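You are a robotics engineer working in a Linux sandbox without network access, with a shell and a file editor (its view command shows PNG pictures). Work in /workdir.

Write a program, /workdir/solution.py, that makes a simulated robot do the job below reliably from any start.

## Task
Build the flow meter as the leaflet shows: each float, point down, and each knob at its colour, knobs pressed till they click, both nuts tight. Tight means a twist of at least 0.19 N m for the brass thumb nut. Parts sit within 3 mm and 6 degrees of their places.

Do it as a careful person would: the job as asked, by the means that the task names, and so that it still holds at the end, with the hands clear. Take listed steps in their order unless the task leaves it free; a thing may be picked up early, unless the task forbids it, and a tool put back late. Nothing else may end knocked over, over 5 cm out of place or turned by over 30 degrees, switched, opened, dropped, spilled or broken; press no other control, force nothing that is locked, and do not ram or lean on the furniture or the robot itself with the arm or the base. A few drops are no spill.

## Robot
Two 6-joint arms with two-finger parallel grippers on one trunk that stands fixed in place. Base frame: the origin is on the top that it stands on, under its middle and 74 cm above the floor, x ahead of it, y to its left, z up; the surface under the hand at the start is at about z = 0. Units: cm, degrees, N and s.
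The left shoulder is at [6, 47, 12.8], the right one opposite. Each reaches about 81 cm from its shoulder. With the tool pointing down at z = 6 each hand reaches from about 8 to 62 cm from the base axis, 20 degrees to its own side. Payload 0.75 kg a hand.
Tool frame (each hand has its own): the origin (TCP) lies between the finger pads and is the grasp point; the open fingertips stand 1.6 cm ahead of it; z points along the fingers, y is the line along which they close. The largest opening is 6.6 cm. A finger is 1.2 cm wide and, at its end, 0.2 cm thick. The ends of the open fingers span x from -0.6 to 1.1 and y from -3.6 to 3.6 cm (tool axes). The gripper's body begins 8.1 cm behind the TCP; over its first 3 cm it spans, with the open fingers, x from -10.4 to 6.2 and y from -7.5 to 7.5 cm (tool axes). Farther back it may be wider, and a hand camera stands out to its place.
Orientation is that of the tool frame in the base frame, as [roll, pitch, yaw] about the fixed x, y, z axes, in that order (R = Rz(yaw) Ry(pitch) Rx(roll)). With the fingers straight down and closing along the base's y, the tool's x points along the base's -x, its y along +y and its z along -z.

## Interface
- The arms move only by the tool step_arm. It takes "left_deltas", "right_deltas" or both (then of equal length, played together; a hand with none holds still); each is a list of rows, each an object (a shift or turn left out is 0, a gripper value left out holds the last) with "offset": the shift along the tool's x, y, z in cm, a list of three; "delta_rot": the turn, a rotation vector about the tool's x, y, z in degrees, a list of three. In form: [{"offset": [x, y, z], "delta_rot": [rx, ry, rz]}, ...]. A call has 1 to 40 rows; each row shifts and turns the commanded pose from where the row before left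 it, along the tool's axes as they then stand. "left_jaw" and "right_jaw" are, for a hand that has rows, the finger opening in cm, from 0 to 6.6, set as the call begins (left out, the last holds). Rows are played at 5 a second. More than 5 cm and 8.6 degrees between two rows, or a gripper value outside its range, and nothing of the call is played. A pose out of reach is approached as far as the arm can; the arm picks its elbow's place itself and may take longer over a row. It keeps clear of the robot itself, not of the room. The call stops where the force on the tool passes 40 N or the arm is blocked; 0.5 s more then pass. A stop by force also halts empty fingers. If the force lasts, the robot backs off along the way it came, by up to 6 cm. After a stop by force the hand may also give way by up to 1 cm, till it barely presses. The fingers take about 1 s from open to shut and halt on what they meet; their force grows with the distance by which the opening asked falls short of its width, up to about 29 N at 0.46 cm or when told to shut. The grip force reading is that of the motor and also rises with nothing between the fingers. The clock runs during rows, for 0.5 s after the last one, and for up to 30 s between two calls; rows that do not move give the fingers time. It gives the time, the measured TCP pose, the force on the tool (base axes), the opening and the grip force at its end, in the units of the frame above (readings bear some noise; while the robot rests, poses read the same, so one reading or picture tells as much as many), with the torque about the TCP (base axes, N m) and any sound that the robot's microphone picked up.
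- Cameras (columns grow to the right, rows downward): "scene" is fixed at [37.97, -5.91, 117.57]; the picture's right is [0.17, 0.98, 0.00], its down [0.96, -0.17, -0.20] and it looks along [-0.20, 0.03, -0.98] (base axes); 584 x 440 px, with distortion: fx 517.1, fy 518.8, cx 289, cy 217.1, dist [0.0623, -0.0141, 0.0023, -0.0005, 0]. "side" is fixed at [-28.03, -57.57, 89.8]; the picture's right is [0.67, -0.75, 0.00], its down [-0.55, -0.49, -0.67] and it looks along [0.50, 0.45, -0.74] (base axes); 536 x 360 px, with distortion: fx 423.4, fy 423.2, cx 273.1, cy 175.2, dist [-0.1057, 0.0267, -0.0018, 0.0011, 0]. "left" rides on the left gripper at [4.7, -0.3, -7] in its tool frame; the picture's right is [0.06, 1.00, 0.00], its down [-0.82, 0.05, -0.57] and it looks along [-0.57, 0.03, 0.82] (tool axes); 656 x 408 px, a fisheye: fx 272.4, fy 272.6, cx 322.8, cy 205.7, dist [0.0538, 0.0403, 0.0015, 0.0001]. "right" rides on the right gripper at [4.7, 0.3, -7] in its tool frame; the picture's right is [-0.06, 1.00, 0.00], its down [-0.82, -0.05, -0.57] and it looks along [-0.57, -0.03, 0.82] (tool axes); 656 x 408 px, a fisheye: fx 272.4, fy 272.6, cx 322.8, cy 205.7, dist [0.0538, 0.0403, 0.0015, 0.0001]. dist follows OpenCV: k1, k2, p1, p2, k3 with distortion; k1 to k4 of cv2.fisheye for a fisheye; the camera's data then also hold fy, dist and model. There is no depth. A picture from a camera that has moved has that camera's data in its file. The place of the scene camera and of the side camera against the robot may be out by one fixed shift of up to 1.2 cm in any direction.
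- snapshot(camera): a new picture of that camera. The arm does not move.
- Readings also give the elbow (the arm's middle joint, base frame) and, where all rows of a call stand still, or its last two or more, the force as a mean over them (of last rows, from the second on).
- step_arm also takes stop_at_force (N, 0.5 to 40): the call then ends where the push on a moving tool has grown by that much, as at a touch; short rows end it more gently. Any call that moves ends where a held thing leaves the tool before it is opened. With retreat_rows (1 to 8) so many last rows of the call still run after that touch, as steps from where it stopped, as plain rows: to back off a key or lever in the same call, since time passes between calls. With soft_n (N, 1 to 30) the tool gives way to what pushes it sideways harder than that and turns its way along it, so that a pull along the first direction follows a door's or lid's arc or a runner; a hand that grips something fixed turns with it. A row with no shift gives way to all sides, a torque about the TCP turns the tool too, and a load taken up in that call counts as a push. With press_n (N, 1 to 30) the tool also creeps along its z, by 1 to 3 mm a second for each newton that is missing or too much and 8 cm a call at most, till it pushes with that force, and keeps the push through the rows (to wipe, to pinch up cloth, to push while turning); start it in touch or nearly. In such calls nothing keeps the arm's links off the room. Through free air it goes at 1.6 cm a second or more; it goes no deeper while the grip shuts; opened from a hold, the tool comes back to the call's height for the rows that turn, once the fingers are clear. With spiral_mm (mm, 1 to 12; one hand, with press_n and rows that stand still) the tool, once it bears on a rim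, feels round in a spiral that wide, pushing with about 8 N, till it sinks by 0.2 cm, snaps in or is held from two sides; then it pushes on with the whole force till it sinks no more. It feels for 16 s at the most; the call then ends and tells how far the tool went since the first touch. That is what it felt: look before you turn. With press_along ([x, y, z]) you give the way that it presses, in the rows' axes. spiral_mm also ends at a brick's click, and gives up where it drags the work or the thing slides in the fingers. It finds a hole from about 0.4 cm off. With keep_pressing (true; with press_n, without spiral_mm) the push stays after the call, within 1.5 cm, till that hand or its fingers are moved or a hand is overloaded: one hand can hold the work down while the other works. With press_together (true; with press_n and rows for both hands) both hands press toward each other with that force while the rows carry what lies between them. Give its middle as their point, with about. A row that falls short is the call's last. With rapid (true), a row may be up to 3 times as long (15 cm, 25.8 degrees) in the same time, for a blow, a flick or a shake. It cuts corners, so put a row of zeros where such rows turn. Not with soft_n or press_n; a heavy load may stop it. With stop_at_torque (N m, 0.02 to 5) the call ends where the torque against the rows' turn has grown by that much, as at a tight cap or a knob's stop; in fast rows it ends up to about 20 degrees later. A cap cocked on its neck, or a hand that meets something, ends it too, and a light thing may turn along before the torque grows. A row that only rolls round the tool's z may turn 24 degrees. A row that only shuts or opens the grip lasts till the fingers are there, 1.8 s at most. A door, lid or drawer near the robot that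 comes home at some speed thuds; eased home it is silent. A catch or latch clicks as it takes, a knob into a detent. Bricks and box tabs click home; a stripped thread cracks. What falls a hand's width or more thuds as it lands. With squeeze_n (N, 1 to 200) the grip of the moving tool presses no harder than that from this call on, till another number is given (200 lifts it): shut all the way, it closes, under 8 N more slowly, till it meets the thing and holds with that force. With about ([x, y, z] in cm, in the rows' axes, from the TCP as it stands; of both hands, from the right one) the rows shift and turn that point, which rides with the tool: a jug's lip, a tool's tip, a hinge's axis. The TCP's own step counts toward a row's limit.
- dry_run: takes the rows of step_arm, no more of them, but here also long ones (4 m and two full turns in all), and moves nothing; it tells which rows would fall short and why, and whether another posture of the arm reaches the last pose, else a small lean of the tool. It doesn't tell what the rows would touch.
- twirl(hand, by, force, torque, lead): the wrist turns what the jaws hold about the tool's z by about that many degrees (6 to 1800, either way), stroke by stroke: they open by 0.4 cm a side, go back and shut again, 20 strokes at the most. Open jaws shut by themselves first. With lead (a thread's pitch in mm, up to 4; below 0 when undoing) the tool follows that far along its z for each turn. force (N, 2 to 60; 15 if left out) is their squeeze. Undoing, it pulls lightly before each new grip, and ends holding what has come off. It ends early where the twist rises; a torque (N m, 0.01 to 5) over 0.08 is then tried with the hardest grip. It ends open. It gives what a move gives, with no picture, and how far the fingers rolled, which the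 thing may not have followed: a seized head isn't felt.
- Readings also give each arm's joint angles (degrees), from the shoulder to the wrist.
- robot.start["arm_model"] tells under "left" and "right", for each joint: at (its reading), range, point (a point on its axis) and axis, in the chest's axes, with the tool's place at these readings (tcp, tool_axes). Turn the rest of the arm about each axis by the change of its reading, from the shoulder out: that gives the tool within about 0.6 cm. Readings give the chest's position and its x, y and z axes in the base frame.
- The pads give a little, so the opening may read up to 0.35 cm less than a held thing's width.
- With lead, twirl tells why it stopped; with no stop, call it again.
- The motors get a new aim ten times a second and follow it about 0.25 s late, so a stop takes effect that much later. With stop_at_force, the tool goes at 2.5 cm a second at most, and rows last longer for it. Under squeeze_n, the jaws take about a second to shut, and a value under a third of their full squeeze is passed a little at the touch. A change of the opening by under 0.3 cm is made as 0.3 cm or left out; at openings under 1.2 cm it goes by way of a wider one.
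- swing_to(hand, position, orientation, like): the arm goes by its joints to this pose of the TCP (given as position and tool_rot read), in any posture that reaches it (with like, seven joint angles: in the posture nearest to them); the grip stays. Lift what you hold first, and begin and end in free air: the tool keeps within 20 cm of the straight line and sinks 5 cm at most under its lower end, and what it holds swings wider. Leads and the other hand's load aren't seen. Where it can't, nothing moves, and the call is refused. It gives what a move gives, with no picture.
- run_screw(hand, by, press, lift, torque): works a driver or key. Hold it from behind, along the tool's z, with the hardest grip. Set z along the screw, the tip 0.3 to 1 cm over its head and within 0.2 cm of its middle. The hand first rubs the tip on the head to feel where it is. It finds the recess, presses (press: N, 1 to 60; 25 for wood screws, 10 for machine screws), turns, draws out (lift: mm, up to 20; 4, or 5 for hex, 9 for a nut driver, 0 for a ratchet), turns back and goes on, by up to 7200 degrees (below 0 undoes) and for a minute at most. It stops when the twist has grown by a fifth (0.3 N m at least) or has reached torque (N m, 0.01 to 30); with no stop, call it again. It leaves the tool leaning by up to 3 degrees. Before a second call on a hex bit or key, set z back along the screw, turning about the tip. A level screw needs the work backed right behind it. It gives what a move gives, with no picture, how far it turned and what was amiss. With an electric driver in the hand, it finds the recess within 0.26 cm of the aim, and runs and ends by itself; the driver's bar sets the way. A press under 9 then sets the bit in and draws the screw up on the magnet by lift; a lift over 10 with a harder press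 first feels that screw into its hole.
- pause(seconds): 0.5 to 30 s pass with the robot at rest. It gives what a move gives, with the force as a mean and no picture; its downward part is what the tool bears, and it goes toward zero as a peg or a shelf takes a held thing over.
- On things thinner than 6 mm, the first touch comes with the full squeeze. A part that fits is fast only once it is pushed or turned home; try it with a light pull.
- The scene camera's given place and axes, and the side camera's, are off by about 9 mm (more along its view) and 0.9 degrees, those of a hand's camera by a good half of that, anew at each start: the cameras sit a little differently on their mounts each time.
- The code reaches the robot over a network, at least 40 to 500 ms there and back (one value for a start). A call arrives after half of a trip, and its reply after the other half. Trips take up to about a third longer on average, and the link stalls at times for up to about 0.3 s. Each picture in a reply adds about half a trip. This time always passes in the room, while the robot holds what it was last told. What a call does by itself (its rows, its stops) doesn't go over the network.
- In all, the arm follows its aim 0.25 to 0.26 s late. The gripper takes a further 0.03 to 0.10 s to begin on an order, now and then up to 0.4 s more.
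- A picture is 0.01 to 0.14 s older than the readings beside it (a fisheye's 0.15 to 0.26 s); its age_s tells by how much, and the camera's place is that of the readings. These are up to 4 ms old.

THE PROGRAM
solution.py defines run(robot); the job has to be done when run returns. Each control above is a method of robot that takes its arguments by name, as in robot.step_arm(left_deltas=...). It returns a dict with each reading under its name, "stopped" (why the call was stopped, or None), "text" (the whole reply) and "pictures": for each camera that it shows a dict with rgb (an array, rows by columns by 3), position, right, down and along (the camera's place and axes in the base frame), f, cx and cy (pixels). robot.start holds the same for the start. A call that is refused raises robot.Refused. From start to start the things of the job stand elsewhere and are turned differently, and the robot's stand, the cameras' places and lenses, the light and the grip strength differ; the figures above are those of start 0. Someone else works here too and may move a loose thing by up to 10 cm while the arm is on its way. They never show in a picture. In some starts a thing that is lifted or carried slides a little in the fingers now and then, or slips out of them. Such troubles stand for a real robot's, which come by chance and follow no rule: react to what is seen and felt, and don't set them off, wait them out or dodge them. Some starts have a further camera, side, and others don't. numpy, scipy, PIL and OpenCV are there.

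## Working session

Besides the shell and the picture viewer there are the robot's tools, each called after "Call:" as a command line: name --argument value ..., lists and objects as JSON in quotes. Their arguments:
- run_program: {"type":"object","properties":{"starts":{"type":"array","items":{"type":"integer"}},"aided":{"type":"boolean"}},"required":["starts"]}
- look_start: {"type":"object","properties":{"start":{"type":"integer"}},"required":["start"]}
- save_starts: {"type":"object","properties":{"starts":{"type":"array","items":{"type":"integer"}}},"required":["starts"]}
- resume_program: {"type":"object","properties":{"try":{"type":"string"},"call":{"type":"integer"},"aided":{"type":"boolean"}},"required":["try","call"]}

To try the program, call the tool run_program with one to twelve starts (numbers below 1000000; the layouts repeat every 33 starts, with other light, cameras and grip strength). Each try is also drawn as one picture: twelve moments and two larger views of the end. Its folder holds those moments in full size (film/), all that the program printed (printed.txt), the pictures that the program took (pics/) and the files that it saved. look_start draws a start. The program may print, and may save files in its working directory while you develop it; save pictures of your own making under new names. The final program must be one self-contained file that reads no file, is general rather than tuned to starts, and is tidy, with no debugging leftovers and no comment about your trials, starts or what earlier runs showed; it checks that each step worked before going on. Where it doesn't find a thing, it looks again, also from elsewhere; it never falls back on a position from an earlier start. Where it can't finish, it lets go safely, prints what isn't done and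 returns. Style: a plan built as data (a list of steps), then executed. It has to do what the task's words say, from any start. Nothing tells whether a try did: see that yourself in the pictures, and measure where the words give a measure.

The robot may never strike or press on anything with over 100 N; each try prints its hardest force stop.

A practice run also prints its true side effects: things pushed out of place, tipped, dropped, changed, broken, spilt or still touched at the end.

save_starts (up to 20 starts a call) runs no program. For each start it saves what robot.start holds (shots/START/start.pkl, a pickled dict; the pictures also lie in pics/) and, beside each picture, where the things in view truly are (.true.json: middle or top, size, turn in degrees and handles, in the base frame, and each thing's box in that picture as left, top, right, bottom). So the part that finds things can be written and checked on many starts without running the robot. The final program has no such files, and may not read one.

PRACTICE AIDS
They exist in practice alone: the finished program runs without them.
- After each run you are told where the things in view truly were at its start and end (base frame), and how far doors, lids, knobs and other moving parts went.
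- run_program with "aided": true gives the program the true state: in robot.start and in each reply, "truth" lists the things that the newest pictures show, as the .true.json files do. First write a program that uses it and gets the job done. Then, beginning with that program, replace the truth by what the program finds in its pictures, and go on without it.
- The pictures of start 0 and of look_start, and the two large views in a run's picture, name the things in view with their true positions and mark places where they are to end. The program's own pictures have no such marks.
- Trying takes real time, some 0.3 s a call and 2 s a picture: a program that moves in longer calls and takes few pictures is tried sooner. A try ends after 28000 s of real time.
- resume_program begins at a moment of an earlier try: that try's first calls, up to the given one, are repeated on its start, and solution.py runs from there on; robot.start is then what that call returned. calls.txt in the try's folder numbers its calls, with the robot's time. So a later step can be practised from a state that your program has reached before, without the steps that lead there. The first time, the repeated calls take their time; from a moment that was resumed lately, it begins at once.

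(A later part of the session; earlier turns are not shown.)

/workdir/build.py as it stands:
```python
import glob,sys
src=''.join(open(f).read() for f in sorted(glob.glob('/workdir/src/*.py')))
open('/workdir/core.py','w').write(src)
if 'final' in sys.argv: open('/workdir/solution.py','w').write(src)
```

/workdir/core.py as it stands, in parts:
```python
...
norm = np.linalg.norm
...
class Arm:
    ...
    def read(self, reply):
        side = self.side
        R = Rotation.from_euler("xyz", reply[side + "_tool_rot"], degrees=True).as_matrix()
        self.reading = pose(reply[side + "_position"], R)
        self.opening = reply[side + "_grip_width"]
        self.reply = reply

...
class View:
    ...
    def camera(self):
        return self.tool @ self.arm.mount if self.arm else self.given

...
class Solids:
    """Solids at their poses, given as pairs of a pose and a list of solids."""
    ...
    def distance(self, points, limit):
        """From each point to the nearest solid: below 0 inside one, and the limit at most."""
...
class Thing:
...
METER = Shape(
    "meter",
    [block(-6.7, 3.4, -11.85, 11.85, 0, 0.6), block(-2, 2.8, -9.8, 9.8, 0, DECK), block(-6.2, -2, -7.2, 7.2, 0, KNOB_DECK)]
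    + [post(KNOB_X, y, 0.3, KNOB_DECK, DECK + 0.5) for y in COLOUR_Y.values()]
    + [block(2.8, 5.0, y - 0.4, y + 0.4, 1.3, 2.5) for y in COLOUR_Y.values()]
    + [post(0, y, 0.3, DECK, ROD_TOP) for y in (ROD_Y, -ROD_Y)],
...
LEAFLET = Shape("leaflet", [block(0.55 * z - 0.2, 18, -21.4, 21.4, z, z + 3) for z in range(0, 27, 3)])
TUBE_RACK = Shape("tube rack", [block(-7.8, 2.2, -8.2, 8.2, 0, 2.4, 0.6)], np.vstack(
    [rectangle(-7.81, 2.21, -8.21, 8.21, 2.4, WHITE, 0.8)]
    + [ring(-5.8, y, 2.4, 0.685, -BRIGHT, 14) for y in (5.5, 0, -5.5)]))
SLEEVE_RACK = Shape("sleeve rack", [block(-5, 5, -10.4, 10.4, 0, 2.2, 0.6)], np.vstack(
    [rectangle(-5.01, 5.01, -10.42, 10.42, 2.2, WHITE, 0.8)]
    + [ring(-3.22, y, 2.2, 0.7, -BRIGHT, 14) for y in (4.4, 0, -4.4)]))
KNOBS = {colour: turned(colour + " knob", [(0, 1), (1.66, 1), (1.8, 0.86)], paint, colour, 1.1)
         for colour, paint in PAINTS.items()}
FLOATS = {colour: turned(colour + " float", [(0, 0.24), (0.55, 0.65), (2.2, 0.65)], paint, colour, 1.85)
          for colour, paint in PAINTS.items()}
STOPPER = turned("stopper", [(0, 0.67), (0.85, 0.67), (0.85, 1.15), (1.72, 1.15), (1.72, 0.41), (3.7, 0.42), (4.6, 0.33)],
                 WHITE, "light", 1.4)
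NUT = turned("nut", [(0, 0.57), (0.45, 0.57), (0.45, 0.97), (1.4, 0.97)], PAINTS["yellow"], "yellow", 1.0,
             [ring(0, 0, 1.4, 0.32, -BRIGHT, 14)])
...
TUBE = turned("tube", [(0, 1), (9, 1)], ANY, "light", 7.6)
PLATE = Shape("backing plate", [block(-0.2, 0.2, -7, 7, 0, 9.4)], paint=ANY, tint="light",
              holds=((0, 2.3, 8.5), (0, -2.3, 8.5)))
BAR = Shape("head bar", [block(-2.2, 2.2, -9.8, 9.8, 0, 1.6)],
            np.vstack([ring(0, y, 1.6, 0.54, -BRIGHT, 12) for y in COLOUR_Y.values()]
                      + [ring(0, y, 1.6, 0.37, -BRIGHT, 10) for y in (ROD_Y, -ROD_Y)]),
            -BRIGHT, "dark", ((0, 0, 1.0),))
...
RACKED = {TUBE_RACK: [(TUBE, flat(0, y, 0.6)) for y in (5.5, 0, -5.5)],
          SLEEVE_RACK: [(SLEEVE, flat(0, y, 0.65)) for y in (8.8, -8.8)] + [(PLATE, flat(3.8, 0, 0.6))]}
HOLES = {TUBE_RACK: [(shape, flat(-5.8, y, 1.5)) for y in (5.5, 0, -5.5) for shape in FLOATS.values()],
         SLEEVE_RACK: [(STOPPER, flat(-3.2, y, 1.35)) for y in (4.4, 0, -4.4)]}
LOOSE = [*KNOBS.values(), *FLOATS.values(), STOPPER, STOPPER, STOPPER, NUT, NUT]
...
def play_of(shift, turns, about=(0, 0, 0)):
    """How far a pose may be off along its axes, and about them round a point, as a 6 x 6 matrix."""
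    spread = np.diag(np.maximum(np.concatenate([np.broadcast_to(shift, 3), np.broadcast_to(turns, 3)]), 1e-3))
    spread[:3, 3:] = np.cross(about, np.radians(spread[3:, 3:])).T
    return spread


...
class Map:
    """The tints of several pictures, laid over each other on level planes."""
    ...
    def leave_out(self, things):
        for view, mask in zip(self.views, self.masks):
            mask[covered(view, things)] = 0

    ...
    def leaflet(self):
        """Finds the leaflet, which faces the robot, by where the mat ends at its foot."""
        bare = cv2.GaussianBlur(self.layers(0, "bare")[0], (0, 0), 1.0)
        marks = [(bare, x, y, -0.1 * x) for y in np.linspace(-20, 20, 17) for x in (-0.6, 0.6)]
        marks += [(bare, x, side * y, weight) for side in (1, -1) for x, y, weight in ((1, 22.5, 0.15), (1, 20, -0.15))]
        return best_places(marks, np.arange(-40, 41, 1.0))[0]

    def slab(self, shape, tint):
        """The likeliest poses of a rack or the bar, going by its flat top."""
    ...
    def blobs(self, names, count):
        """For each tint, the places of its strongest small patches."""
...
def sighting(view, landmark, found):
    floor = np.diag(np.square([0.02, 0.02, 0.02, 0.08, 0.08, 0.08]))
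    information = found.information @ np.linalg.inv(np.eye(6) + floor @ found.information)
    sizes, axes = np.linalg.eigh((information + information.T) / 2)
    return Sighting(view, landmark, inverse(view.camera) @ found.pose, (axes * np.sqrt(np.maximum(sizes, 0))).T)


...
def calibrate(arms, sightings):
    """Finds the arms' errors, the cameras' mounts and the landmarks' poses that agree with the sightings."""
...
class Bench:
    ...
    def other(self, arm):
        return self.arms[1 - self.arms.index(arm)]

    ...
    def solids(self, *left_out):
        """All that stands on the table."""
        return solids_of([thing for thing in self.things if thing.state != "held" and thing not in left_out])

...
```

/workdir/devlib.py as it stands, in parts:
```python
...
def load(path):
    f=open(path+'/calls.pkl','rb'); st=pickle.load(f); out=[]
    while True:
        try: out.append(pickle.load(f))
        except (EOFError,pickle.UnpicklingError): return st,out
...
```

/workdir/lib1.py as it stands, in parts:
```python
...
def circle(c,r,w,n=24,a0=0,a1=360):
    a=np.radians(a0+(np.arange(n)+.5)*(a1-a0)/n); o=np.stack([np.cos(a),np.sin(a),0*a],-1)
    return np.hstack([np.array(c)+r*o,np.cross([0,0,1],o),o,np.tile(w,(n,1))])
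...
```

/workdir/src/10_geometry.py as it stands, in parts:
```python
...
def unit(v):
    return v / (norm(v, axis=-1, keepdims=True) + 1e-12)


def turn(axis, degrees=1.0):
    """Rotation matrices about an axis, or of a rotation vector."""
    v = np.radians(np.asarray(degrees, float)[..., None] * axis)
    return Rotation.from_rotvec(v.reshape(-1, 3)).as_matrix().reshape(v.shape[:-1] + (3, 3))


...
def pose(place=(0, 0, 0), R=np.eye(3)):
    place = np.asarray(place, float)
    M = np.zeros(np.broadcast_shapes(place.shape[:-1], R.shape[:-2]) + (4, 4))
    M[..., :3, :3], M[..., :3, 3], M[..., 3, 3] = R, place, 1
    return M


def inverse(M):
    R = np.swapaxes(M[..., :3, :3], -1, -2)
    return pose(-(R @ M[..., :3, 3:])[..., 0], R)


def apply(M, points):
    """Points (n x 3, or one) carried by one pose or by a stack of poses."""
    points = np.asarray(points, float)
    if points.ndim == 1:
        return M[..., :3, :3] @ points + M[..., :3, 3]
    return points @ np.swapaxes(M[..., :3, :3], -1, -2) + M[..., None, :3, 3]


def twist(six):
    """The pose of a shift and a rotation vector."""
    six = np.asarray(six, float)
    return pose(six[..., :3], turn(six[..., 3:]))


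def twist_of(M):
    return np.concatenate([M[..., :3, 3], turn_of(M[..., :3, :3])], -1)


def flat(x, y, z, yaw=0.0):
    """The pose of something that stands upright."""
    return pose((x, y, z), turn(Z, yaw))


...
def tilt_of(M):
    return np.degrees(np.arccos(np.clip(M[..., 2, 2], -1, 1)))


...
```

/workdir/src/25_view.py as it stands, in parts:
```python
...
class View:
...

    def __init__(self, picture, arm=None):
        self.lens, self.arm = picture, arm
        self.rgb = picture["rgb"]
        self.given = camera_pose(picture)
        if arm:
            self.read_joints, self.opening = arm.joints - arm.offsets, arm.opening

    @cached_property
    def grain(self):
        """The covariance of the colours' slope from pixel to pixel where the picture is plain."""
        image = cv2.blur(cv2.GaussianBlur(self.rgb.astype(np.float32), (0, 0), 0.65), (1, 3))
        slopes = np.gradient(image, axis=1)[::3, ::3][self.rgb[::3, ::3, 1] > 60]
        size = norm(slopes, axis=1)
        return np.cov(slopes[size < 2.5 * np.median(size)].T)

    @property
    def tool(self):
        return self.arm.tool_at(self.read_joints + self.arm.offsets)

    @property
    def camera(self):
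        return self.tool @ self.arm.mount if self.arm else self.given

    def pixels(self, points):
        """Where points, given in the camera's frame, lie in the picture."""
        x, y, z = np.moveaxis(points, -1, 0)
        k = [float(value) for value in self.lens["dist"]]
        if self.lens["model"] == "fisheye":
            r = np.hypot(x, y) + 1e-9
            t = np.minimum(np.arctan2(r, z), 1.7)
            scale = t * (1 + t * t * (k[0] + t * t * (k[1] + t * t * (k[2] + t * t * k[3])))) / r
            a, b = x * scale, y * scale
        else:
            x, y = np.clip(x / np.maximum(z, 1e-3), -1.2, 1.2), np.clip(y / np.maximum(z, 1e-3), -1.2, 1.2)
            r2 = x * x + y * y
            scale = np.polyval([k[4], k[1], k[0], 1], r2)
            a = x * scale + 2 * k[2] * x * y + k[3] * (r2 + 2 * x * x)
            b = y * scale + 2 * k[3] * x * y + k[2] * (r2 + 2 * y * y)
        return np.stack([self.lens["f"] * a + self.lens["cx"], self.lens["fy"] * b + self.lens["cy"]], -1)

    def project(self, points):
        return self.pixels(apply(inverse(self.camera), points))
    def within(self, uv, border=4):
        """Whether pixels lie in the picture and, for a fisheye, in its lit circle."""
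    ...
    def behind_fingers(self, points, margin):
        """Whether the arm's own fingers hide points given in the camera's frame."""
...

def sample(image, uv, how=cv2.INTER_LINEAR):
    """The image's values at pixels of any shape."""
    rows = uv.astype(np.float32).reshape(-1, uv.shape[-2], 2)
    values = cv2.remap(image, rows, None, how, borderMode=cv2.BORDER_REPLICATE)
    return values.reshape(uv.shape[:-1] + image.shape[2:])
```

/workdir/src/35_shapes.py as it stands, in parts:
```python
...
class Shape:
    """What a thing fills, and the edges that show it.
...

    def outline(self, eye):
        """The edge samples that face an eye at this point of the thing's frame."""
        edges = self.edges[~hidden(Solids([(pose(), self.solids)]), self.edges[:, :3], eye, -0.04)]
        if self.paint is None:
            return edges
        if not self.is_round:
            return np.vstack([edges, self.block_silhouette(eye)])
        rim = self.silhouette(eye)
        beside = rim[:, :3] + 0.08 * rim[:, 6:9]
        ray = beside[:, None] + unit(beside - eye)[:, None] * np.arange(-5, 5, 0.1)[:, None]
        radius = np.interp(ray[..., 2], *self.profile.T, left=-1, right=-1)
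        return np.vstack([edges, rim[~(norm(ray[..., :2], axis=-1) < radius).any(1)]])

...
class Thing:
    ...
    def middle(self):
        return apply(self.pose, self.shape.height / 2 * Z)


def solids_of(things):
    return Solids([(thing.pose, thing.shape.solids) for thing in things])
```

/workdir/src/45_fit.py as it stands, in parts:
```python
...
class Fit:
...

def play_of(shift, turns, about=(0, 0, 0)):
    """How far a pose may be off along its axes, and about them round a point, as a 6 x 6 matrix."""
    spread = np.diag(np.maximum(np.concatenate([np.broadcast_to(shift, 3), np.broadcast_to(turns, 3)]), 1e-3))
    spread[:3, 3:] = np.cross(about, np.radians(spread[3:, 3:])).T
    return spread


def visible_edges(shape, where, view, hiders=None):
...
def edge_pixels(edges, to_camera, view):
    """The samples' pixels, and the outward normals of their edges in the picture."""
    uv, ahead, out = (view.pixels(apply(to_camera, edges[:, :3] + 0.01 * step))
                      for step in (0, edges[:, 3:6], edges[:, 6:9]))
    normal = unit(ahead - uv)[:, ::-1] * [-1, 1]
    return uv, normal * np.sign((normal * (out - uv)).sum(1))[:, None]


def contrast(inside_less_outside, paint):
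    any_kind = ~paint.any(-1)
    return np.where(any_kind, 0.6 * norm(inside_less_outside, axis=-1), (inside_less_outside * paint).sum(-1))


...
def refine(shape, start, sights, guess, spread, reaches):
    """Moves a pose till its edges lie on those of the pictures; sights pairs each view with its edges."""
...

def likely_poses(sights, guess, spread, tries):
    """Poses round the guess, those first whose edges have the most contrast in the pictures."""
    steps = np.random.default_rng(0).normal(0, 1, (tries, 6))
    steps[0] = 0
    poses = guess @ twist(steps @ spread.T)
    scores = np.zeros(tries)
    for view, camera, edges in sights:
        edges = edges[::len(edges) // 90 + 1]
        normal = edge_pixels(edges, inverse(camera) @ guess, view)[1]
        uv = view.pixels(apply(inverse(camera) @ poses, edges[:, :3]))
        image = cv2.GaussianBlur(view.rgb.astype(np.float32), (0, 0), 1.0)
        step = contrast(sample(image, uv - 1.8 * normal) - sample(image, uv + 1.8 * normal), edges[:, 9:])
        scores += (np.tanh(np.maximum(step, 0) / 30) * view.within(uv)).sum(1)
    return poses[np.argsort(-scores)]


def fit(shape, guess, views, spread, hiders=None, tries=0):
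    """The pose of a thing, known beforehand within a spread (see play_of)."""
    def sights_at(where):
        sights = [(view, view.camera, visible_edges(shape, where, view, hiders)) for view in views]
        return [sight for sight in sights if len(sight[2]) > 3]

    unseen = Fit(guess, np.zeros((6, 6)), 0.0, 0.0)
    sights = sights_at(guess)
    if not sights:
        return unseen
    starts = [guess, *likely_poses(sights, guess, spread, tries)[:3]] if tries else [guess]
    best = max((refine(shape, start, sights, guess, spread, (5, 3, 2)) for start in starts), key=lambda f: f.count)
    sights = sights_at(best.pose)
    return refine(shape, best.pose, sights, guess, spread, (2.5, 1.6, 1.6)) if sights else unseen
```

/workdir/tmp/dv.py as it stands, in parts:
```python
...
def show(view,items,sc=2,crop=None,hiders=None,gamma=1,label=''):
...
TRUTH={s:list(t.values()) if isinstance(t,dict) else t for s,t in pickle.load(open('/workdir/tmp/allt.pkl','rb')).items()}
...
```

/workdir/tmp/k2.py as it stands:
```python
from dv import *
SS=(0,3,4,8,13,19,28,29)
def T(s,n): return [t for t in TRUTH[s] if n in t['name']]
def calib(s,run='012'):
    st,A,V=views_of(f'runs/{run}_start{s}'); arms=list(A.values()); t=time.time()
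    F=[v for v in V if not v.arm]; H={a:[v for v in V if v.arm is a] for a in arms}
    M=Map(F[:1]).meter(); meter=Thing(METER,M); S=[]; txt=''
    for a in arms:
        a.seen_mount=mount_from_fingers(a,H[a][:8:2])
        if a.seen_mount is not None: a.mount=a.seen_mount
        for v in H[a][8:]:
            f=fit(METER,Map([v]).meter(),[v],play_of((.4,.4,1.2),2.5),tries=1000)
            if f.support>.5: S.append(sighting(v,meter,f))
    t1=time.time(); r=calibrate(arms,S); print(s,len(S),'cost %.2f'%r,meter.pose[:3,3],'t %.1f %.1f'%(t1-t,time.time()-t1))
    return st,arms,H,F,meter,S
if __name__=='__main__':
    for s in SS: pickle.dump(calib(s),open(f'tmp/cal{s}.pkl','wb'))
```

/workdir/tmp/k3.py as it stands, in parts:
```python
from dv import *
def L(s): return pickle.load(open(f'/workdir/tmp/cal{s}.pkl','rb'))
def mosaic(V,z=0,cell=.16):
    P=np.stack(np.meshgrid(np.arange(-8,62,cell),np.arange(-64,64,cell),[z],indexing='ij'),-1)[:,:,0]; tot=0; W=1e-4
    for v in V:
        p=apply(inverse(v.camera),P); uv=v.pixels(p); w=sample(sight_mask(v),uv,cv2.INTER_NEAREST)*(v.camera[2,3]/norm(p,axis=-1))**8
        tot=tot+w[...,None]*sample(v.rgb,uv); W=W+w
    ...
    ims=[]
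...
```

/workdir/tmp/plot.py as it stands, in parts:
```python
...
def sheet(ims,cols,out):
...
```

```bash
cd /workdir; cat > tmp/k5.py <<'E'
from k3 import *
from k2 import T,SS
def nearest(V,P,n): 
    return sorted(V,key=lambda v:norm(v.camera[:3,3]-P)*(2-unit(P-v.camera[:3,3])@v.camera[:3,2])**2)[:n]
for s in SS:
    st,arms,H,F,meter,S=L(s); t0=time.time(); V=[v for a in arms for v in H[a]]; m=Map(V); lf=m.leaflet()
    m.leave_out([meter,Thing(LEAFLET,lf)]); things=[meter,Thing(LEAFLET,lf)]
    t=T(s,'tube'); A=flat(*np.mean([x['centre'][:2] for x in t],0),0,t[0]['yaw']+90); t=T(s,'sleeve'); B=flat(*np.mean([x['centre'][:2] for x in t],0),0,t[0]['yaw']+90); t=T(s,'bar')[0]; C=flat(*t['centre'][:2],0,t['yaw']+90)
    LM=[]
    for sh,ti,P in((SLEEVE_RACK,'light',B),(TUBE_RACK,'light',A),(BAR,'dark',C)):
        W=m.slab(sh,ti); fs=[fit(sh,w,nearest(V,w[:3,3],1),play_of((.6,.6,.3),(1,1,3)),tries=600) for w in W]
        f=max(fs,key=lambda f:f.support); th=Thing(sh,f.pose); LM.append((th,P)); print(np.array([f.support for f in fs]),end=' ')
        hid=Solids([(th.pose@p,q.solids) for q,p in RACKED.get(sh,[])]+[(meter.pose,METER.solids)]); sup=[]
        for v in nearest(V,f.pose[:3,3],8):
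            g=fit(sh,f.pose,[v],play_of(.4,1.5),hid,tries=400); sup.append(g.support)
            if g.support>.55 and g.count>25: S.append(sighting(v,th,g))
        print(np.array(sup))
    c=calibrate(arms,S); print(s,len(S),'cost %.2f'%c,meter.pose[:3,3],end=' ')
    for th,P in LM:
        f=fit(th.shape,th.pose,nearest(V,th.pose[:3,3],4),play_of(.1,.3)); print('| %.2f'%f.support,twist_of(inverse(P)@th.pose)[[0,1,5]],end=' ')
    print('%.1f s'%(time.time()-t0))
    pickle.dump((st,arms,H,F,things+[l[0] for l in LM],S),open(f'tmp/calb{s}.pkl','wb'))
E
python3 tmp/k5.py
```

```text
[0.74 0.47 0.46 0.47 0.45 0.45] [0.94 0.84 0.95 0.89 0.94 0.93 0.92 0.96]
[0.83 0.65 0.33 0.35 0.3  0.31] [0.83 0.9  0.88 0.8  0.85 0.87 0.87 0.89]
[0.73 0.73 0.   0.   0.   0.  ] [0.73 0.7  0.83 0.77 0.79 0.79 0.79 0.78]
0 38 cost 0.35 [32.75 -0.03 -0.06] | 0.70 [0.67 0.12 0.25] | 0.81 [ 0.83 -0.11 -0.61] | 0.67 [-0.47  0.51 -0.49] 6.5 s
[0.71 0.46 0.45 0.46 0.45 0.48] [0.89 0.87 0.85 0.86 0.85 0.89 0.9  0.97]
[0.93 0.61 0.35 0.35 0.29 0.31] [0.94 0.92 0.96 0.96 0.95 0.9  0.77 0.86]
[0.72 0.72 0.   0.   0.   0.  ] [0.72 0.62 0.53 0.75 0.82 0.76 0.76 0.78]
3 35 cost 0.43 [32.01 -0.14 -0.06] | 0.65 [-0.06 -0.19 -0.53] | 0.88 [ 0.01 -0.16  0.29] | 0.63 [-0.15  0.01 -0.16] 6.1 s
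[0.75 0.51 0.41 0.43 0.41 0.4 ] [0.92 0.8  0.87 0.92 0.93 0.93 0.91 0.92]
[0.78 0.63 0.32 0.37 0.29 0.39] [0.82 0.88 0.93 0.88 0.87 0.85 0.88 0.88]
[0.72 0.72 0.   0.   0.   0.  ] [0.73 0.73 0.76 0.8  0.76 0.8  0.65 0.71]
4 37 cost 0.37 [31.82 -0.18 -0.05] | 0.68 [-0.19 -0.16  0.41] | 0.79 [-0.18 -0.24 -0.09] | 0.67 [   0.34    0.02 -179.59] 5.7 s
[0.74 0.47 0.45 0.46 0.45 0.45] [0.94 0.89 0.91 0.88 0.81 0.94 0.98 0.94]
[0.86 0.64 0.36 0.34 0.33 0.33] [0.85 0.87 0.83 0.81 0.86 0.8  0.84 0.96]
[0.49 0.49 0.16 0.17 0.11 0.12] [0.52 0.73 0.59 0.63 0.67 0.65 0.67 0.74]
8 35 cost 0.39 [21.94  0.15 -0.06] | 0.68 [0.1  0.14 0.17] | 0.77 [-0.22  0.15  0.57] | 0.52 [  -0.03    0.04 -179.89] 6.0 s
[0.61 0.38 0.46 0.48 0.45 0.46] [0.87 0.85 0.91 0.85 0.86 0.79 0.76 0.93]
[0.8  0.63 0.33 0.36 0.29 0.41] [0.8  0.85 0.84 0.75 0.76 0.82 0.69 0.98]
[0.62 0.62 0.   0.   0.13 0.13] [0.62 0.83 0.73 0.78 0.79 0.8  0.77 0.78]
13 37 cost 0.43 [26.85  5.06 -0.04] | 0.65 [0.02 0.06 0.12] | 0.78 [-0.26  0.09  0.45] | 0.66 [-0.01  0.04  0.38] 6.2 s
[0.67 0.44 0.42 0.46 0.41 0.41] [0.9  0.83 0.93 0.9  0.93 0.93 0.89 0.92]
[0.82 0.68 0.31 0.34 0.35 0.33] [0.83 0.84 0.94 0.93 0.77 0.88 0.76 0.79]
[0.63 0.63 0.   0.   0.14 0.14] [0.68 0.58 0.73 0.73 0.71 0.63 0.69 0.73]
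19 37 cost 0.44 [31.27  9.84 -0.04] | 0.61 [-0.72 -0.05 -0.2 ] | 0.81 [-0.75 -0.25 -0.31] | 0.62 [0.35 0.58 0.42] 6.5 s
[0.75 0.49 0.6  0.5  0.38 0.39] [0.93 0.94 0.88 0.96 0.92 0.75 0.88 0.92]
[0.91 0.58 0.41 0.39 0.35 0.35] [0.94 0.93 0.89 0.9  0.74 0.91 0.98 0.95]
[0.56 0.56 0.   0.   0.12 0.12] [0.57 0.59 0.73 0.7  0.   0.65 0.   0.88]
28 34 cost 0.35 [32.1  -0.04 -0.03] | 0.74 [-0.13 -0.06 -0.58] | 0.87 [ 0.26 -0.04 -0.68] | 0.57 [-0.21  0.1  -0.11] 6.0 s
[0.69 0.42 0.5  0.5  0.39 0.42] [0.92 0.94 0.96 0.87 0.93 0.92 0.83 0.95]
[0.88 0.59 0.42 0.4  0.25 0.41] [0.89 0.88 0.9  0.88 0.86 0.83 0.85 0.72]
[0.66 0.66 0.09 0.09 0.1  0.1 ] [0.72 0.78 0.69 0.73 0.78 0.81 0.82 0.75]
29 37 cost 0.39 [32.27 14.79 -0.04] | 0.70 [-0.14 -0.36 -1.07] | 0.83 [ 0.61 -0.38 -0.56] | 0.68 [ 0.01  0.08 -0.5 ] 6.5 s
```

```bash
cd /workdir; python3 - <<'E'
import sys; sys.path.insert(0,'tmp')
from dv import *
import collections
D=collections.defaultdict(list)
for s,T in TRUTH.items():
    for t in T: D[t['name'].split()[-1]].append((*t['centre'],t.get('tilt',0)))
for k,v in D.items():
    v=np.array(v); print(k,len(v),v.min(0),v.max(0))
im=np.full((360,660,3),255,np.uint8)
for (k,v),c in zip(D.items(),[(0,0,255),(0,160,0),(255,0,0),(0,0,0),(200,0,200),(0,200,200),(200,200,0)]):
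    print(k,c)
    for p in v: cv2.circle(im,(int((p[1]+66)*5),int((p[0]+10)*5)),3,c,-1)
for y in(47,-47): cv2.circle(im,(int((y+66)*5),80),55,(0,0,0)); cv2.circle(im,(int((y+66)*5),80),100,(200,200,200))
cv2.circle(im,(330,50),25,(0,0,0)); cv2.imwrite('tmp/a.png',im)
E
```

```text
tube 99 [24.9 11.3  5.1  0. ] [43.6 46.5  5.1  0. ]
float 99 [15.8 10.2  1.1  0. ] [41.8 54.1  2.6  0. ]
stopper 99 [  2.5 -55.    0.9   0. ] [ 47.2  19.    2.9 106. ]
sleeve 66 [ 24.6 -45.8   4.9   0. ] [41.3  0.7  4.9  0. ]
plate 33 [ 30.1 -37.    5.3   0. ] [43.5 -8.7  5.3  0. ]
bar 33 [ -0.2 -41.5   0.8   0. ] [25.2  2.3  0.8  0. ]
knob 99 [0.1 2.7 0.9 0. ] [40.8 52.5  0.9  0. ]
tube (0, 0, 255)
float (0, 160, 0)
stopper (255, 0, 0)
sleeve (0, 0, 0)
plate (200, 0, 200)
bar (0, 200, 200)
knob (200, 200, 0)
```

View /workdir/tmp/a.png

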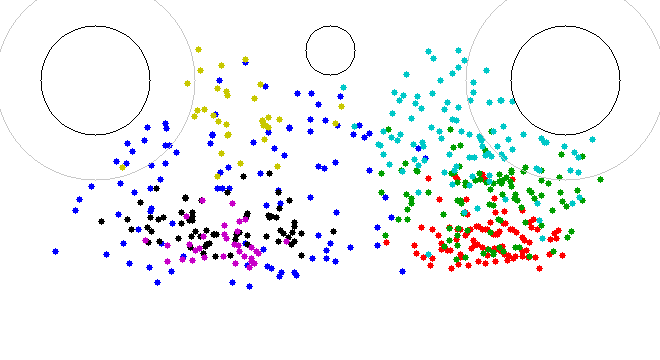

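```bash
cd /workdir; python3 - <<'E'
p='src/25_view.py'; s=open(p).read()
s=s.replace('''    @property
    def tool(self):''','''    @cached_property
    def blurred(self):
        return cv2.GaussianBlur(self.rgb, (0, 0), 1.0)

    @property
    def tool(self):''')
s=s.replace('''def sample(image''','''def nearest_views(views, point, count):
    """The views that show a point largest and most centrally."""
    def drawback(view):
        ray = apply(inverse(view.camera), point)
        blocked = not view.within(view.pixels(ray), 12) or view.behind_fingers(ray[None], 0.1)[0]
        return norm(ray) * (2 - unit(ray)[2]) + 100 * blocked

    return sorted(views, key=drawback)[:count]


def sample(image''')
open(p,'w').write(s)

p='src/45_fit.py'; s=open(p).read()
a=s.index('def likely_poses')
s=s[:a]+'''def likely_poses(sights, guess, spread, tries):
    """Poses round the guess, best first, with the share of their edges that have contrast in the pictures."""
    steps = np.random.default_rng(0).normal(0, 1, (tries, 6))
    steps[0] = 0
    poses = guess @ twist(steps @ spread.T)
    scores = np.zeros(tries)
    for view, camera, edges in sights:
        edges = edges[::len(edges) // 90 + 1]
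        normal = edge_pixels(edges, inverse(camera) @ guess, view)[1]
        uv = view.pixels(apply(inverse(camera) @ poses, edges[:, :3]))
        inside, outside = (sample(view.blurred, uv + side * normal).astype(np.float32) for side in (-1.8, 1.8))
        step = np.maximum(contrast(inside - outside, edges[:, 9:]), 0)
        scores += (np.tanh(step / 30) * view.within(uv)).mean(1) / len(sights)
    order = np.argsort(-scores)
    return poses[order], scores[order]


def sights_of(shape, where, views, hiders):
    sights = [(view, view.camera, visible_edges(shape, where, view, hiders)) for view in views]
    return [sight for sight in sights if len(sight[2]) > 3]


def fit(shape, guess, views, spread, hiders=None, tries=0):
    """The pose of a thing, known beforehand within a spread (see play_of)."""
    unseen = Fit(guess, np.zeros((6, 6)), 0.0, 0.0)
    sights = sights_of(shape, guess, views, hiders)
    if not sights:
        return unseen
    starts = [guess, *likely_poses(sights, guess, spread, tries)[0][:3]] if tries else [guess]
    best = max((refine(shape, start, sights, guess, spread, (5, 3, 2)) for start in starts), key=lambda f: f.count)
    sights = sights_of(shape, best.pose, views, hiders)
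    return refine(shape, best.pose, sights, guess, spread, (2.5, 1.6, 1.6)) if sights else unseen
'''
open(p,'w').write(s)

p='src/35_shapes.py'; s=open(p).read()
s=s.replace('''    def outline(self, eye):''','''    @property
    def middle(self):
        return self.height / 2 * Z

    @cached_property
    def lying(self):
        """The poses other than upright in which the part can rest, with its middle over the origin."""
        z, r = self.profile.T if self.is_round else ((0, self.height), (self.width / 2,) * 2)
        corners = np.float32([*zip(z, r), *zip(z, np.negative(r))])
        hull = cv2.convexHull(corners)[:, 0]
        poses = []
        for a, b in zip(hull, np.roll(hull, -1, 0)):
            axial, radial = unit(b - a)[::-1] * [1, -1]
            if norm(b - a) > 0.8 and radial > -0.01 and axial > -0.99:
                R = turn(Y, np.degrees(np.arccos(-axial)))
                poses.append(pose(-(R @ self.middle) * [1, 1, 0] + (axial * a[0] + radial * a[1]) * Z, R))
        return poses

    def outline(self, eye):''')
s=s.replace("return apply(self.pose, self.shape.height / 2 * Z)","return apply(self.pose, self.shape.middle)")
open(p,'w').write(s)
E
cat > src/52_finder.py <<'E'


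# ---------------------------------------------------------------- finding the parts

def resting_play(shape, where, shift, turns, sink=0.06):
    """How far a part that rests on something may be off: along the table, and about the vertical."""
    rocking = 0.3 if abs(where[2, 2]) > 0.99 else turns / 2
    yawing = 0 if shape.is_round and abs(where[2, 2]) > 0.99 else turns
    level = np.kron(np.eye(2), where[:3, :3].T) @ play_of((shift, shift, sink), (rocking, rocking, yawing))
    level[:3] += np.cross(shape.middle, np.radians(level[3:]).T).T
    if shape.is_round:
        level[5] = 0
    return level + 1e-3 * np.eye(6)


def best_fit(shape, guesses, views, hiders, shift=0.45, turns=12):
    """The best fit of a resting part, begun from the most promising of these poses."""
    promise = []
    for guess in guesses:
        sights = sights_of(shape, guess, views, hiders)
        if sights:
            poses, scores = likely_poses(sights, guess, resting_play(shape, guess, shift, turns), 250)
            promise.append((scores[0], poses[0]))
    fits = [fit(shape, where, views, resting_play(shape, where, shift / 2, turns / 2), hiders)
            for _, where in sorted(promise, key=lambda pair: -pair[0])[:3]]
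    return max(fits, key=lambda found: found.score, default=UNSEEN)


def find_parts(survey, shapes, standing):
    """Poses for as many of these shapes as the pictures show, apart from the things known to stand there."""
    hiders = solids_of(standing)
    spots = survey.blobs(sorted({shape.tint for shape in shapes}), 4 + 2 * len(shapes))
    options = []

    def consider(shape, guesses, **leeway):
        views = nearest_views(survey.views, apply(guesses[0], shape.middle), 3)
        found = best_fit(shape, guesses, views, hiders, **leeway)
        if found.support > 0.5 and hiders.distance(apply(found.pose, shape.middle), 1.0) > -0.3:
            options.append((shape, found))

    def choose():
        chosen, wanted = [], list(shapes)
        for shape, found in sorted(options, key=lambda option: -option[1].score):
            thing = Thing(shape, found.pose, "loose")
            if shape in wanted and all(norm(thing.middle - other.middle) > 1.2 for other, _ in chosen):
                chosen.append((thing, found))
                wanted.remove(shape)
        return chosen

    for shape in dict.fromkeys(shapes):
        for rack in standing:
            for where in (rack.pose @ hole for kind, hole in HOLES.get(rack.shape, ()) if kind is shape):
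                consider(shape, [where], shift=0.1)
        for spot in spots[shape.tint]:
            consider(shape, [pose(spot + floor_at(spot, standing) * Z)])
    sure = [thing for thing, found in choose() if found.support > 0.7]
    for shape in dict.fromkeys(shapes):
        if sum(thing.shape is shape for thing in sure) < shapes.count(shape):
            for spot in spots[shape.tint]:
                if all(norm((thing.middle - spot)[:2]) > 1.2 for thing in sure):
                    consider(shape, [flat(*spot[:2], floor_at(spot, standing), yaw) @ rest
                                     for rest in shape.lying for yaw in range(0, 360, 30)], shift=0.6)
    return choose()


def floor_at(spot, standing):
    """The height of the top on which a part at this spot would rest."""
    heights = np.arange(0.05, 4, 0.1)
    return 0.1 * np.sum(solids_of(standing).distance(spot * [1, 1, 0] + heights[:, None] * Z, 1.0) < 0)
E
python3 - <<'E'
p='/workdir/src/45_fit.py'; s=open(p).read()
s=s.replace('''def play_of(''','''UNSEEN = Fit(pose(), np.zeros((6, 6)), 0.0, 0.0)


def play_of(''')
s=s.replace('''    unseen = Fit(guess, np.zeros((6, 6)), 0.0, 0.0)\n''','').replace('return unseen','return UNSEEN').replace('else unseen','else UNSEEN')
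open(p,'w').write(s)
E
python3 build.py
cat > tmp/k6.py <<'E'
from k3 import *
from k2 import T,SS
def LB(s):
    st,arms,H,F,things,S=pickle.load(open(f'/workdir/tmp/calb{s}.pkl','rb')); names={x.name:x for x in (METER,LEAFLET,TUBE_RACK,SLEEVE_RACK,BAR)}
    for t in things: t.shape=names[t.shape.name]
    things+=[Thing(q,t.pose@p,'racked') for t in things for q,p in RACKED.get(t.shape,[])]
    return st,arms,[v for a in arms for v in H[a]],things
if __name__=='__main__':
  for sh in (STOPPER,FLOATS['red'],KNOBS['red'],NUT,TUBE,PLATE,BAR): print(sh.name,[(tilt_of(p).round(),apply(p,sh.middle)) for p in sh.lying])
  for s in SS:
    st,arms,V,things=LB(s); t0=time.time(); m=Map(V)
    m.leave_out([Thing(Shape('',METER.solids[1:]),things[0].pose)]+things[1:])
    R=find_parts(m,LOOSE,things); print(s,len(R),'%.1f s'%(time.time()-t0))
    for th,f in R:
        tt=[t for t in TRUTH[s] if t['name'].split()[-1]==th.shape.name.split()[-1]]
        t=min(tt,key=lambda t:norm(t['centre']-th.middle)) if tt else None
        if not t or norm(t['centre']-th.middle)>1 or f.support<.7 or t.get('tilt',0)>3: print('  ',th.shape.name,th.middle,'tilt %.0f sup %.2f n %.0f'%(tilt_of(th.pose),f.support,f.count),t and (t['name'],t['centre']-th.middle,t.get('tilt')))
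E
python3 tmp/k6.py
```

```text
stopper [(np.float64(106.0), array([0.  , 0.  , 0.95])), (np.float64(90.0), array([0.  , 0.  , 1.15])), (np.float64(61.0), array([0.  , 0.  , 1.71]))]
red float [(np.float64(90.0), array([0.  , 0.  , 0.65])), (np.float64(180.0), array([0. , 0. , 1.1]))]
red knob [(np.float64(90.0), array([0., 0., 1.])), (np.float64(180.0), array([0. , 0. , 0.9]))]
nut [(np.float64(90.0), array([0.  , 0.  , 0.97])), (np.float64(180.0), array([0. , 0. , 0.7]))]
tube [(np.float64(90.0), array([0., 0., 1.])), (np.float64(180.0), array([0. , 0. , 4.5]))]
backing plate [(np.float64(90.0), array([0. , 0. , 0.2]))]
head bar [(np.float64(90.0), array([0. , 0. , 2.2])), (np.float64(180.0), array([0. , 0. , 0.8]))]
0 7 37.7 s
   stopper [39.36  0.01  2.43] tilt 0 sup 0.66 n 92 ('outlet stopper', array([-0.76,  0.09, -0.13]), 0)
   red knob [10.76 13.77  0.98] tilt 180 sup 0.58 n 76 ('red valve knob', array([-0.76,  0.03, -0.08]), 0)
   nut [ 32.45 -49.57   0.71] tilt 0 sup 0.53 n 87 None
   yellow float [ 22.1  -53.     0.69] tilt 75 sup 0.57 n 61 ('yellow float', array([ 7.5 , 69.3 ,  0.41]), 0)
3 8 38.8 s
   stopper [ 18.41 -40.97   1.01] tilt 93 sup 0.61 n 116 ('outlet stopper', array([0.19, 0.37, 0.09]), 90)
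   red knob [15.3   4.78  0.94] tilt 180 sup 0.68 n 90 ('red valve knob', array([-0.  ,  0.12, -0.04]), 0)
   stopper [ 19.65 -11.22   2.38] tilt 0 sup 0.62 n 97 ('outlet stopper', array([ 0.05,  0.12, -0.08]), 0)
   blue knob [24.25 14.23  0.86] tilt 179 sup 0.64 n 85 ('blue valve knob', array([-0.05,  0.17,  0.04]), 0)
   nut [ 21.55 -33.92   0.75] tilt 0 sup 0.58 n 93 None
   yellow float [30.62 16.05  1.14] tilt 0 sup 0.58 n 63 ('yellow float', array([-0.02,  0.15, -0.04]), 0)
4 8 44.2 s
   nut [ 22.54 -41.79   0.73] tilt 0 sup 0.63 n 105 None
   nut [ 26.05 -30.68   0.74] tilt 0 sup 0.64 n 101 None
   stopper [29.25 10.79  3.04] tilt 0 sup 0.67 n 92 ('outlet stopper', array([ 0.15,  0.21, -0.14]), 0)
   blue knob [ 8.36 12.68  0.96] tilt 180 sup 0.66 n 87 ('blue valve knob', array([ 0.14,  0.22, -0.06]), 0)
   stopper [ 27.9  -10.53   2.9 ] tilt 0 sup 0.64 n 87 ('outlet stopper', array([ 0.2 ,  0.23, -0.  ]), 0)
   yellow knob [33.94 41.6   0.94] tilt 180 sup 0.61 n 80 ('yellow valve knob', array([ 0.16,  0.2 , -0.04]), 0)
   red knob [28.24 17.36  0.95] tilt 180 sup 0.58 n 76 ('red valve knob', array([ 0.16,  0.24, -0.05]), 0)
8 9 27.2 s
   stopper [30.71 -9.7   2.37] tilt 0 sup 0.66 n 116 ('outlet stopper', array([-0.01, -0.2 , -0.07]), 0)
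   stopper [  7.22 -12.83   2.48] tilt 0 sup 0.64 n 106 ('outlet stopper', array([-0.02, -0.07, -0.18]), 0)
   stopper [ 22.5  -42.64   2.42] tilt 0 sup 0.61 n 93 ('outlet stopper', array([-0.2 , -0.16, -0.12]), 0)
   nut [ 26.51 -40.83   0.81] tilt 0 sup 0.59 n 93 None
   red knob [ 4.68 15.35  1.05] tilt 0 sup 0.58 n 77 ('red valve knob', array([ 0.12, -0.05, -0.15]), 0)
   yellow knob [-0.13 25.66  0.92] tilt 180 sup 0.53 n 70 ('yellow valve knob', array([ 0.23,  0.04, -0.02]), 0)
   blue knob [ 9.74 28.11  0.92] tilt 180 sup 0.53 n 70 ('blue valve knob', array([ 0.26, -0.01, -0.02]), 0)
   nut [ 16.42 -36.98   0.72] tilt 180 sup 0.52 n 72 None
   blue float [16.18 32.37  1.18] tilt 180 sup 0.50 n 47 ('blue float', array([ 0.12, -0.17, -0.08]), 0)
13 7 38.8 s
   stopper [36.92 -2.31  2.4 ] tilt 0 sup 0.68 n 133 ('outlet stopper', array([ 0.08, -0.09, -0.1 ]), 0)
   stopper [  6.12 -22.18   2.49] tilt 0 sup 0.67 n 117 ('outlet stopper', array([-0.02,  0.08, -0.19]), 0)
   stopper [15.41 -8.23  2.46] tilt 0 sup 0.68 n 112 ('outlet stopper', array([ 0.09,  0.03, -0.16]), 0)
   nut [ 35.02 -39.4    0.72] tilt 0 sup 0.56 n 89 None
19 9 41.1 s
   stopper [41.16 -0.93  1.08] tilt 92 sup 0.73 n 153 ('outlet stopper', array([0.54, 0.23, 0.02]), 90)
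   blue knob [17.75 18.25  0.94] tilt 180 sup 0.63 n 83 ('blue valve knob', array([ 0.75,  0.15, -0.04]), 0)
   red knob [31.72 26.57  0.86] tilt 179 sup 0.61 n 81 ('red valve knob', array([0.68, 0.23, 0.04]), 0)
   nut [ 27.15 -33.89   0.75] tilt 0 sup 0.53 n 85 None
   nut [ 24.87 -29.73   0.75] tilt 0 sup 0.53 n 85 None
   red float [39.46 34.57  1.14] tilt 0 sup 0.59 n 47 ('red float', array([ 0.74,  0.13, -0.04]), 0)
28 7 39.0 s
   stopper [ 20.08 -39.44   1.73] tilt 68 sup 0.77 n 136 ('outlet stopper', array([ 0.22, -0.06, -0.13]), 68)
   stopper [ 31.08 -12.84   2.4 ] tilt 0 sup 0.66 n 92 ('outlet stopper', array([ 0.02,  0.04, -0.1 ]), 0)
   nut [  6.16 -25.58   0.76] tilt 0 sup 0.59 n 99 None
   blue knob [23.22 17.63  1.02] tilt 0 sup 0.58 n 76 ('blue valve knob', array([-0.22, -0.03, -0.12]), 0)
   yellow knob [17.53 29.9   0.96] tilt 180 sup 0.55 n 72 ('yellow valve knob', array([-0.33, -0.1 , -0.06]), 0)
   red knob [19.22 10.14  0.87] tilt 180 sup 0.54 n 72 ('red valve knob', array([-0.12, -0.04,  0.03]), 0)
29 9 44.0 s
   stopper [14.08 -0.81  1.19] tilt 91 sup 0.76 n 166 ('outlet stopper', array([-0.08, -0.09, -0.09]), 90)
   stopper [32.59  0.99  2.46] tilt 0 sup 0.66 n 113 ('outlet stopper', array([-0.09,  0.21, -0.16]), 0)
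   stopper [22.02 18.95  2.47] tilt 0 sup 0.68 n 104 ('outlet stopper', array([-0.32,  0.05, -0.17]), 0)
   nut [ 23.59 -17.65   0.66] tilt 0 sup 0.65 n 104 None
   yellow knob [30.17 49.85  1.01] tilt 0 sup 0.62 n 83 ('yellow valve knob', array([-0.77,  0.05, -0.11]), 0)
   blue knob [21.46 34.14  0.96] tilt 180 sup 0.58 n 77 ('blue valve knob', array([-0.56,  0.06, -0.06]), 0)
   nut [ 29.51 -32.9    0.68] tilt 1 sup 0.51 n 81 None
   yellow float [24.97 36.21  1.11] tilt 0 sup 0.50 n 54 ('yellow float', array([-0.57,  0.09, -0.01]), 0)
```

```bash
cd /workdir; cat > tmp/k7.py <<'E'
from k6 import *
ims=[]
for s in (0,8,13):
    st,arms,V,things=LB(s); hid=solids_of(things); m=Map(V); m.leave_out([Thing(Shape('',METER.solids[1:]),things[0].pose)]+things[1:])
    sp=m.blobs(['red','yellow','blue','light'],8)
    for t in TRUTH[s]:
        n=t['name'].split(); sh={'knob':KNOBS.get(n[0]),'float':FLOATS.get(n[0]),'stopper':STOPPER}.get(n[-1])
        if not sh: continue
        c=np.array(t['centre']); b=min(sp[sh.tint],key=lambda b:norm((b-c)[:2])); k=[i for i,x in enumerate(sp[sh.tint]) if x is b][0]
        g=pose([*b[:2],c[2]-sh.height/2]); vs=nearest_views(V,c,3); f=best_fit(sh,[g],vs,hid); out=[]
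        for v in vs:
            f1=fit(sh,f.pose,[v],play_of(.12,.5),hid); out.append(f1.support)
            if v is vs[0]: ims.append(show(v,[(sh,f1.pose)],3,(52,66),hid,label='%.2f'%f1.support))
        print(s,t['name'],'blob',k,(b-c)[:2],'joint %.2f'%f.support,np.array(out),[round(norm(v.camera[:3,3]-c)) for v in vs])
sheet(ims,9,'tmp/a.png')
E
python3 tmp/k7.py
```

```text
0 red float blob 0 [-26.1 -11.7] joint 0.25 [0.   0.21 0.58] [28, 34, 35]
0 outlet stopper blob 2 [ 0.7 -0. ] joint 0.77 [0.88 0.85 0.68] [31, 34, 37]
0 yellow float blob 2 [0.8 0.1] joint 0.44 [0.49 0.47 0.6 ] [31, 29, 32]
0 outlet stopper blob 1 [ 0.8 -0.2] joint 0.66 [0.85 0.75 0.87] [28, 28, 26]
0 blue float blob 1 [1.  0.1] joint 0.42 [0.39 0.47 0.48] [30, 30, 33]
0 outlet stopper blob 0 [ 0.6 -0.1] joint 0.78 [0.9  0.87 0.74] [29, 31, 30]
0 red valve knob blob 0 [ 0.9 -0.1] joint 0.54 [0.58 0.66 0.79] [29, 33, 33]
0 yellow valve knob blob 0 [ 0.9 -0. ] joint 0.56 [0.8  0.79 0.74] [32, 28, 34]
0 blue valve knob blob 0 [ 0.8 -0. ] joint 0.51 [0.57 0.59 0.68] [30, 29, 42]
8 red float blob 0 [-14.9  -9.1] joint 0.23 [0.36 0.34 0.  ] [29, 31, 35]
8 outlet stopper blob 2 [0.1 0.2] joint 0.64 [0.77 0.8  0.84] [29, 33, 33]
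8 yellow float blob 3 [-0.2  0.3] joint 0.44 [0.4  0.47 0.55] [30, 30, 30]
8 outlet stopper blob 1 [-0.   0.2] joint 0.66 [0.69 0.74 0.8 ] [30, 32, 34]
8 blue float blob 1 [-0.3  0.1] joint 0.46 [0.59 0.51 0.53] [29, 30, 32]
8 outlet stopper blob 0 [0.3 0.1] joint 0.61 [0.92 0.79 0.73] [29, 29, 50]
8 red valve knob blob 0 [-0.2  0.2] joint 0.58 [0.57 0.64 0.6 ] [33, 30, 35]
8 yellow valve knob blob 1 [-0.3 -0. ] joint 0.50 [0.65 0.69 0.62] [30, 33, 42]
8 blue valve knob blob 0 [-0.3 -0. ] joint 0.52 [0.62 0.63 0.59] [30, 30, 40]
13 red float blob 0 [-23.3  -7.2] joint 0.34 [0.   0.   0.35] [29, 31, 31]
13 outlet stopper blob 1 [-0.  -0.1] joint 0.68 [0.67 0.72 0.77] [33, 34, 35]
13 yellow float blob 1 [-10.5   0.7] joint 0.24 [0.35 0.36 0.06] [31, 32, 33]
13 outlet stopper blob 2 [-0.1 -0.3] joint 0.68 [0.72 0.73 0.74] [31, 32, 31]
13 blue float blob 1 [-0.3  0.1] joint 0.45 [0.52 0.39 0.49] [30, 47, 73]
13 outlet stopper blob 0 [-0.   0.1] joint 0.67 [0.77 0.75 0.65] [29, 30, 42]
13 red valve knob blob 0 [-0.1 -0.2] joint 0.68 [0.72 0.8  0.78] [30, 31, 40]
13 yellow valve knob blob 1 [-0.3 -0.1] joint 0.69 [0.77 0.73 0.86] [30, 31, 36]
13 blue valve knob blob 0 [-0.3 -0. ] joint 0.82 [0.93 0.92 0.76] [43, 43, 56]
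```

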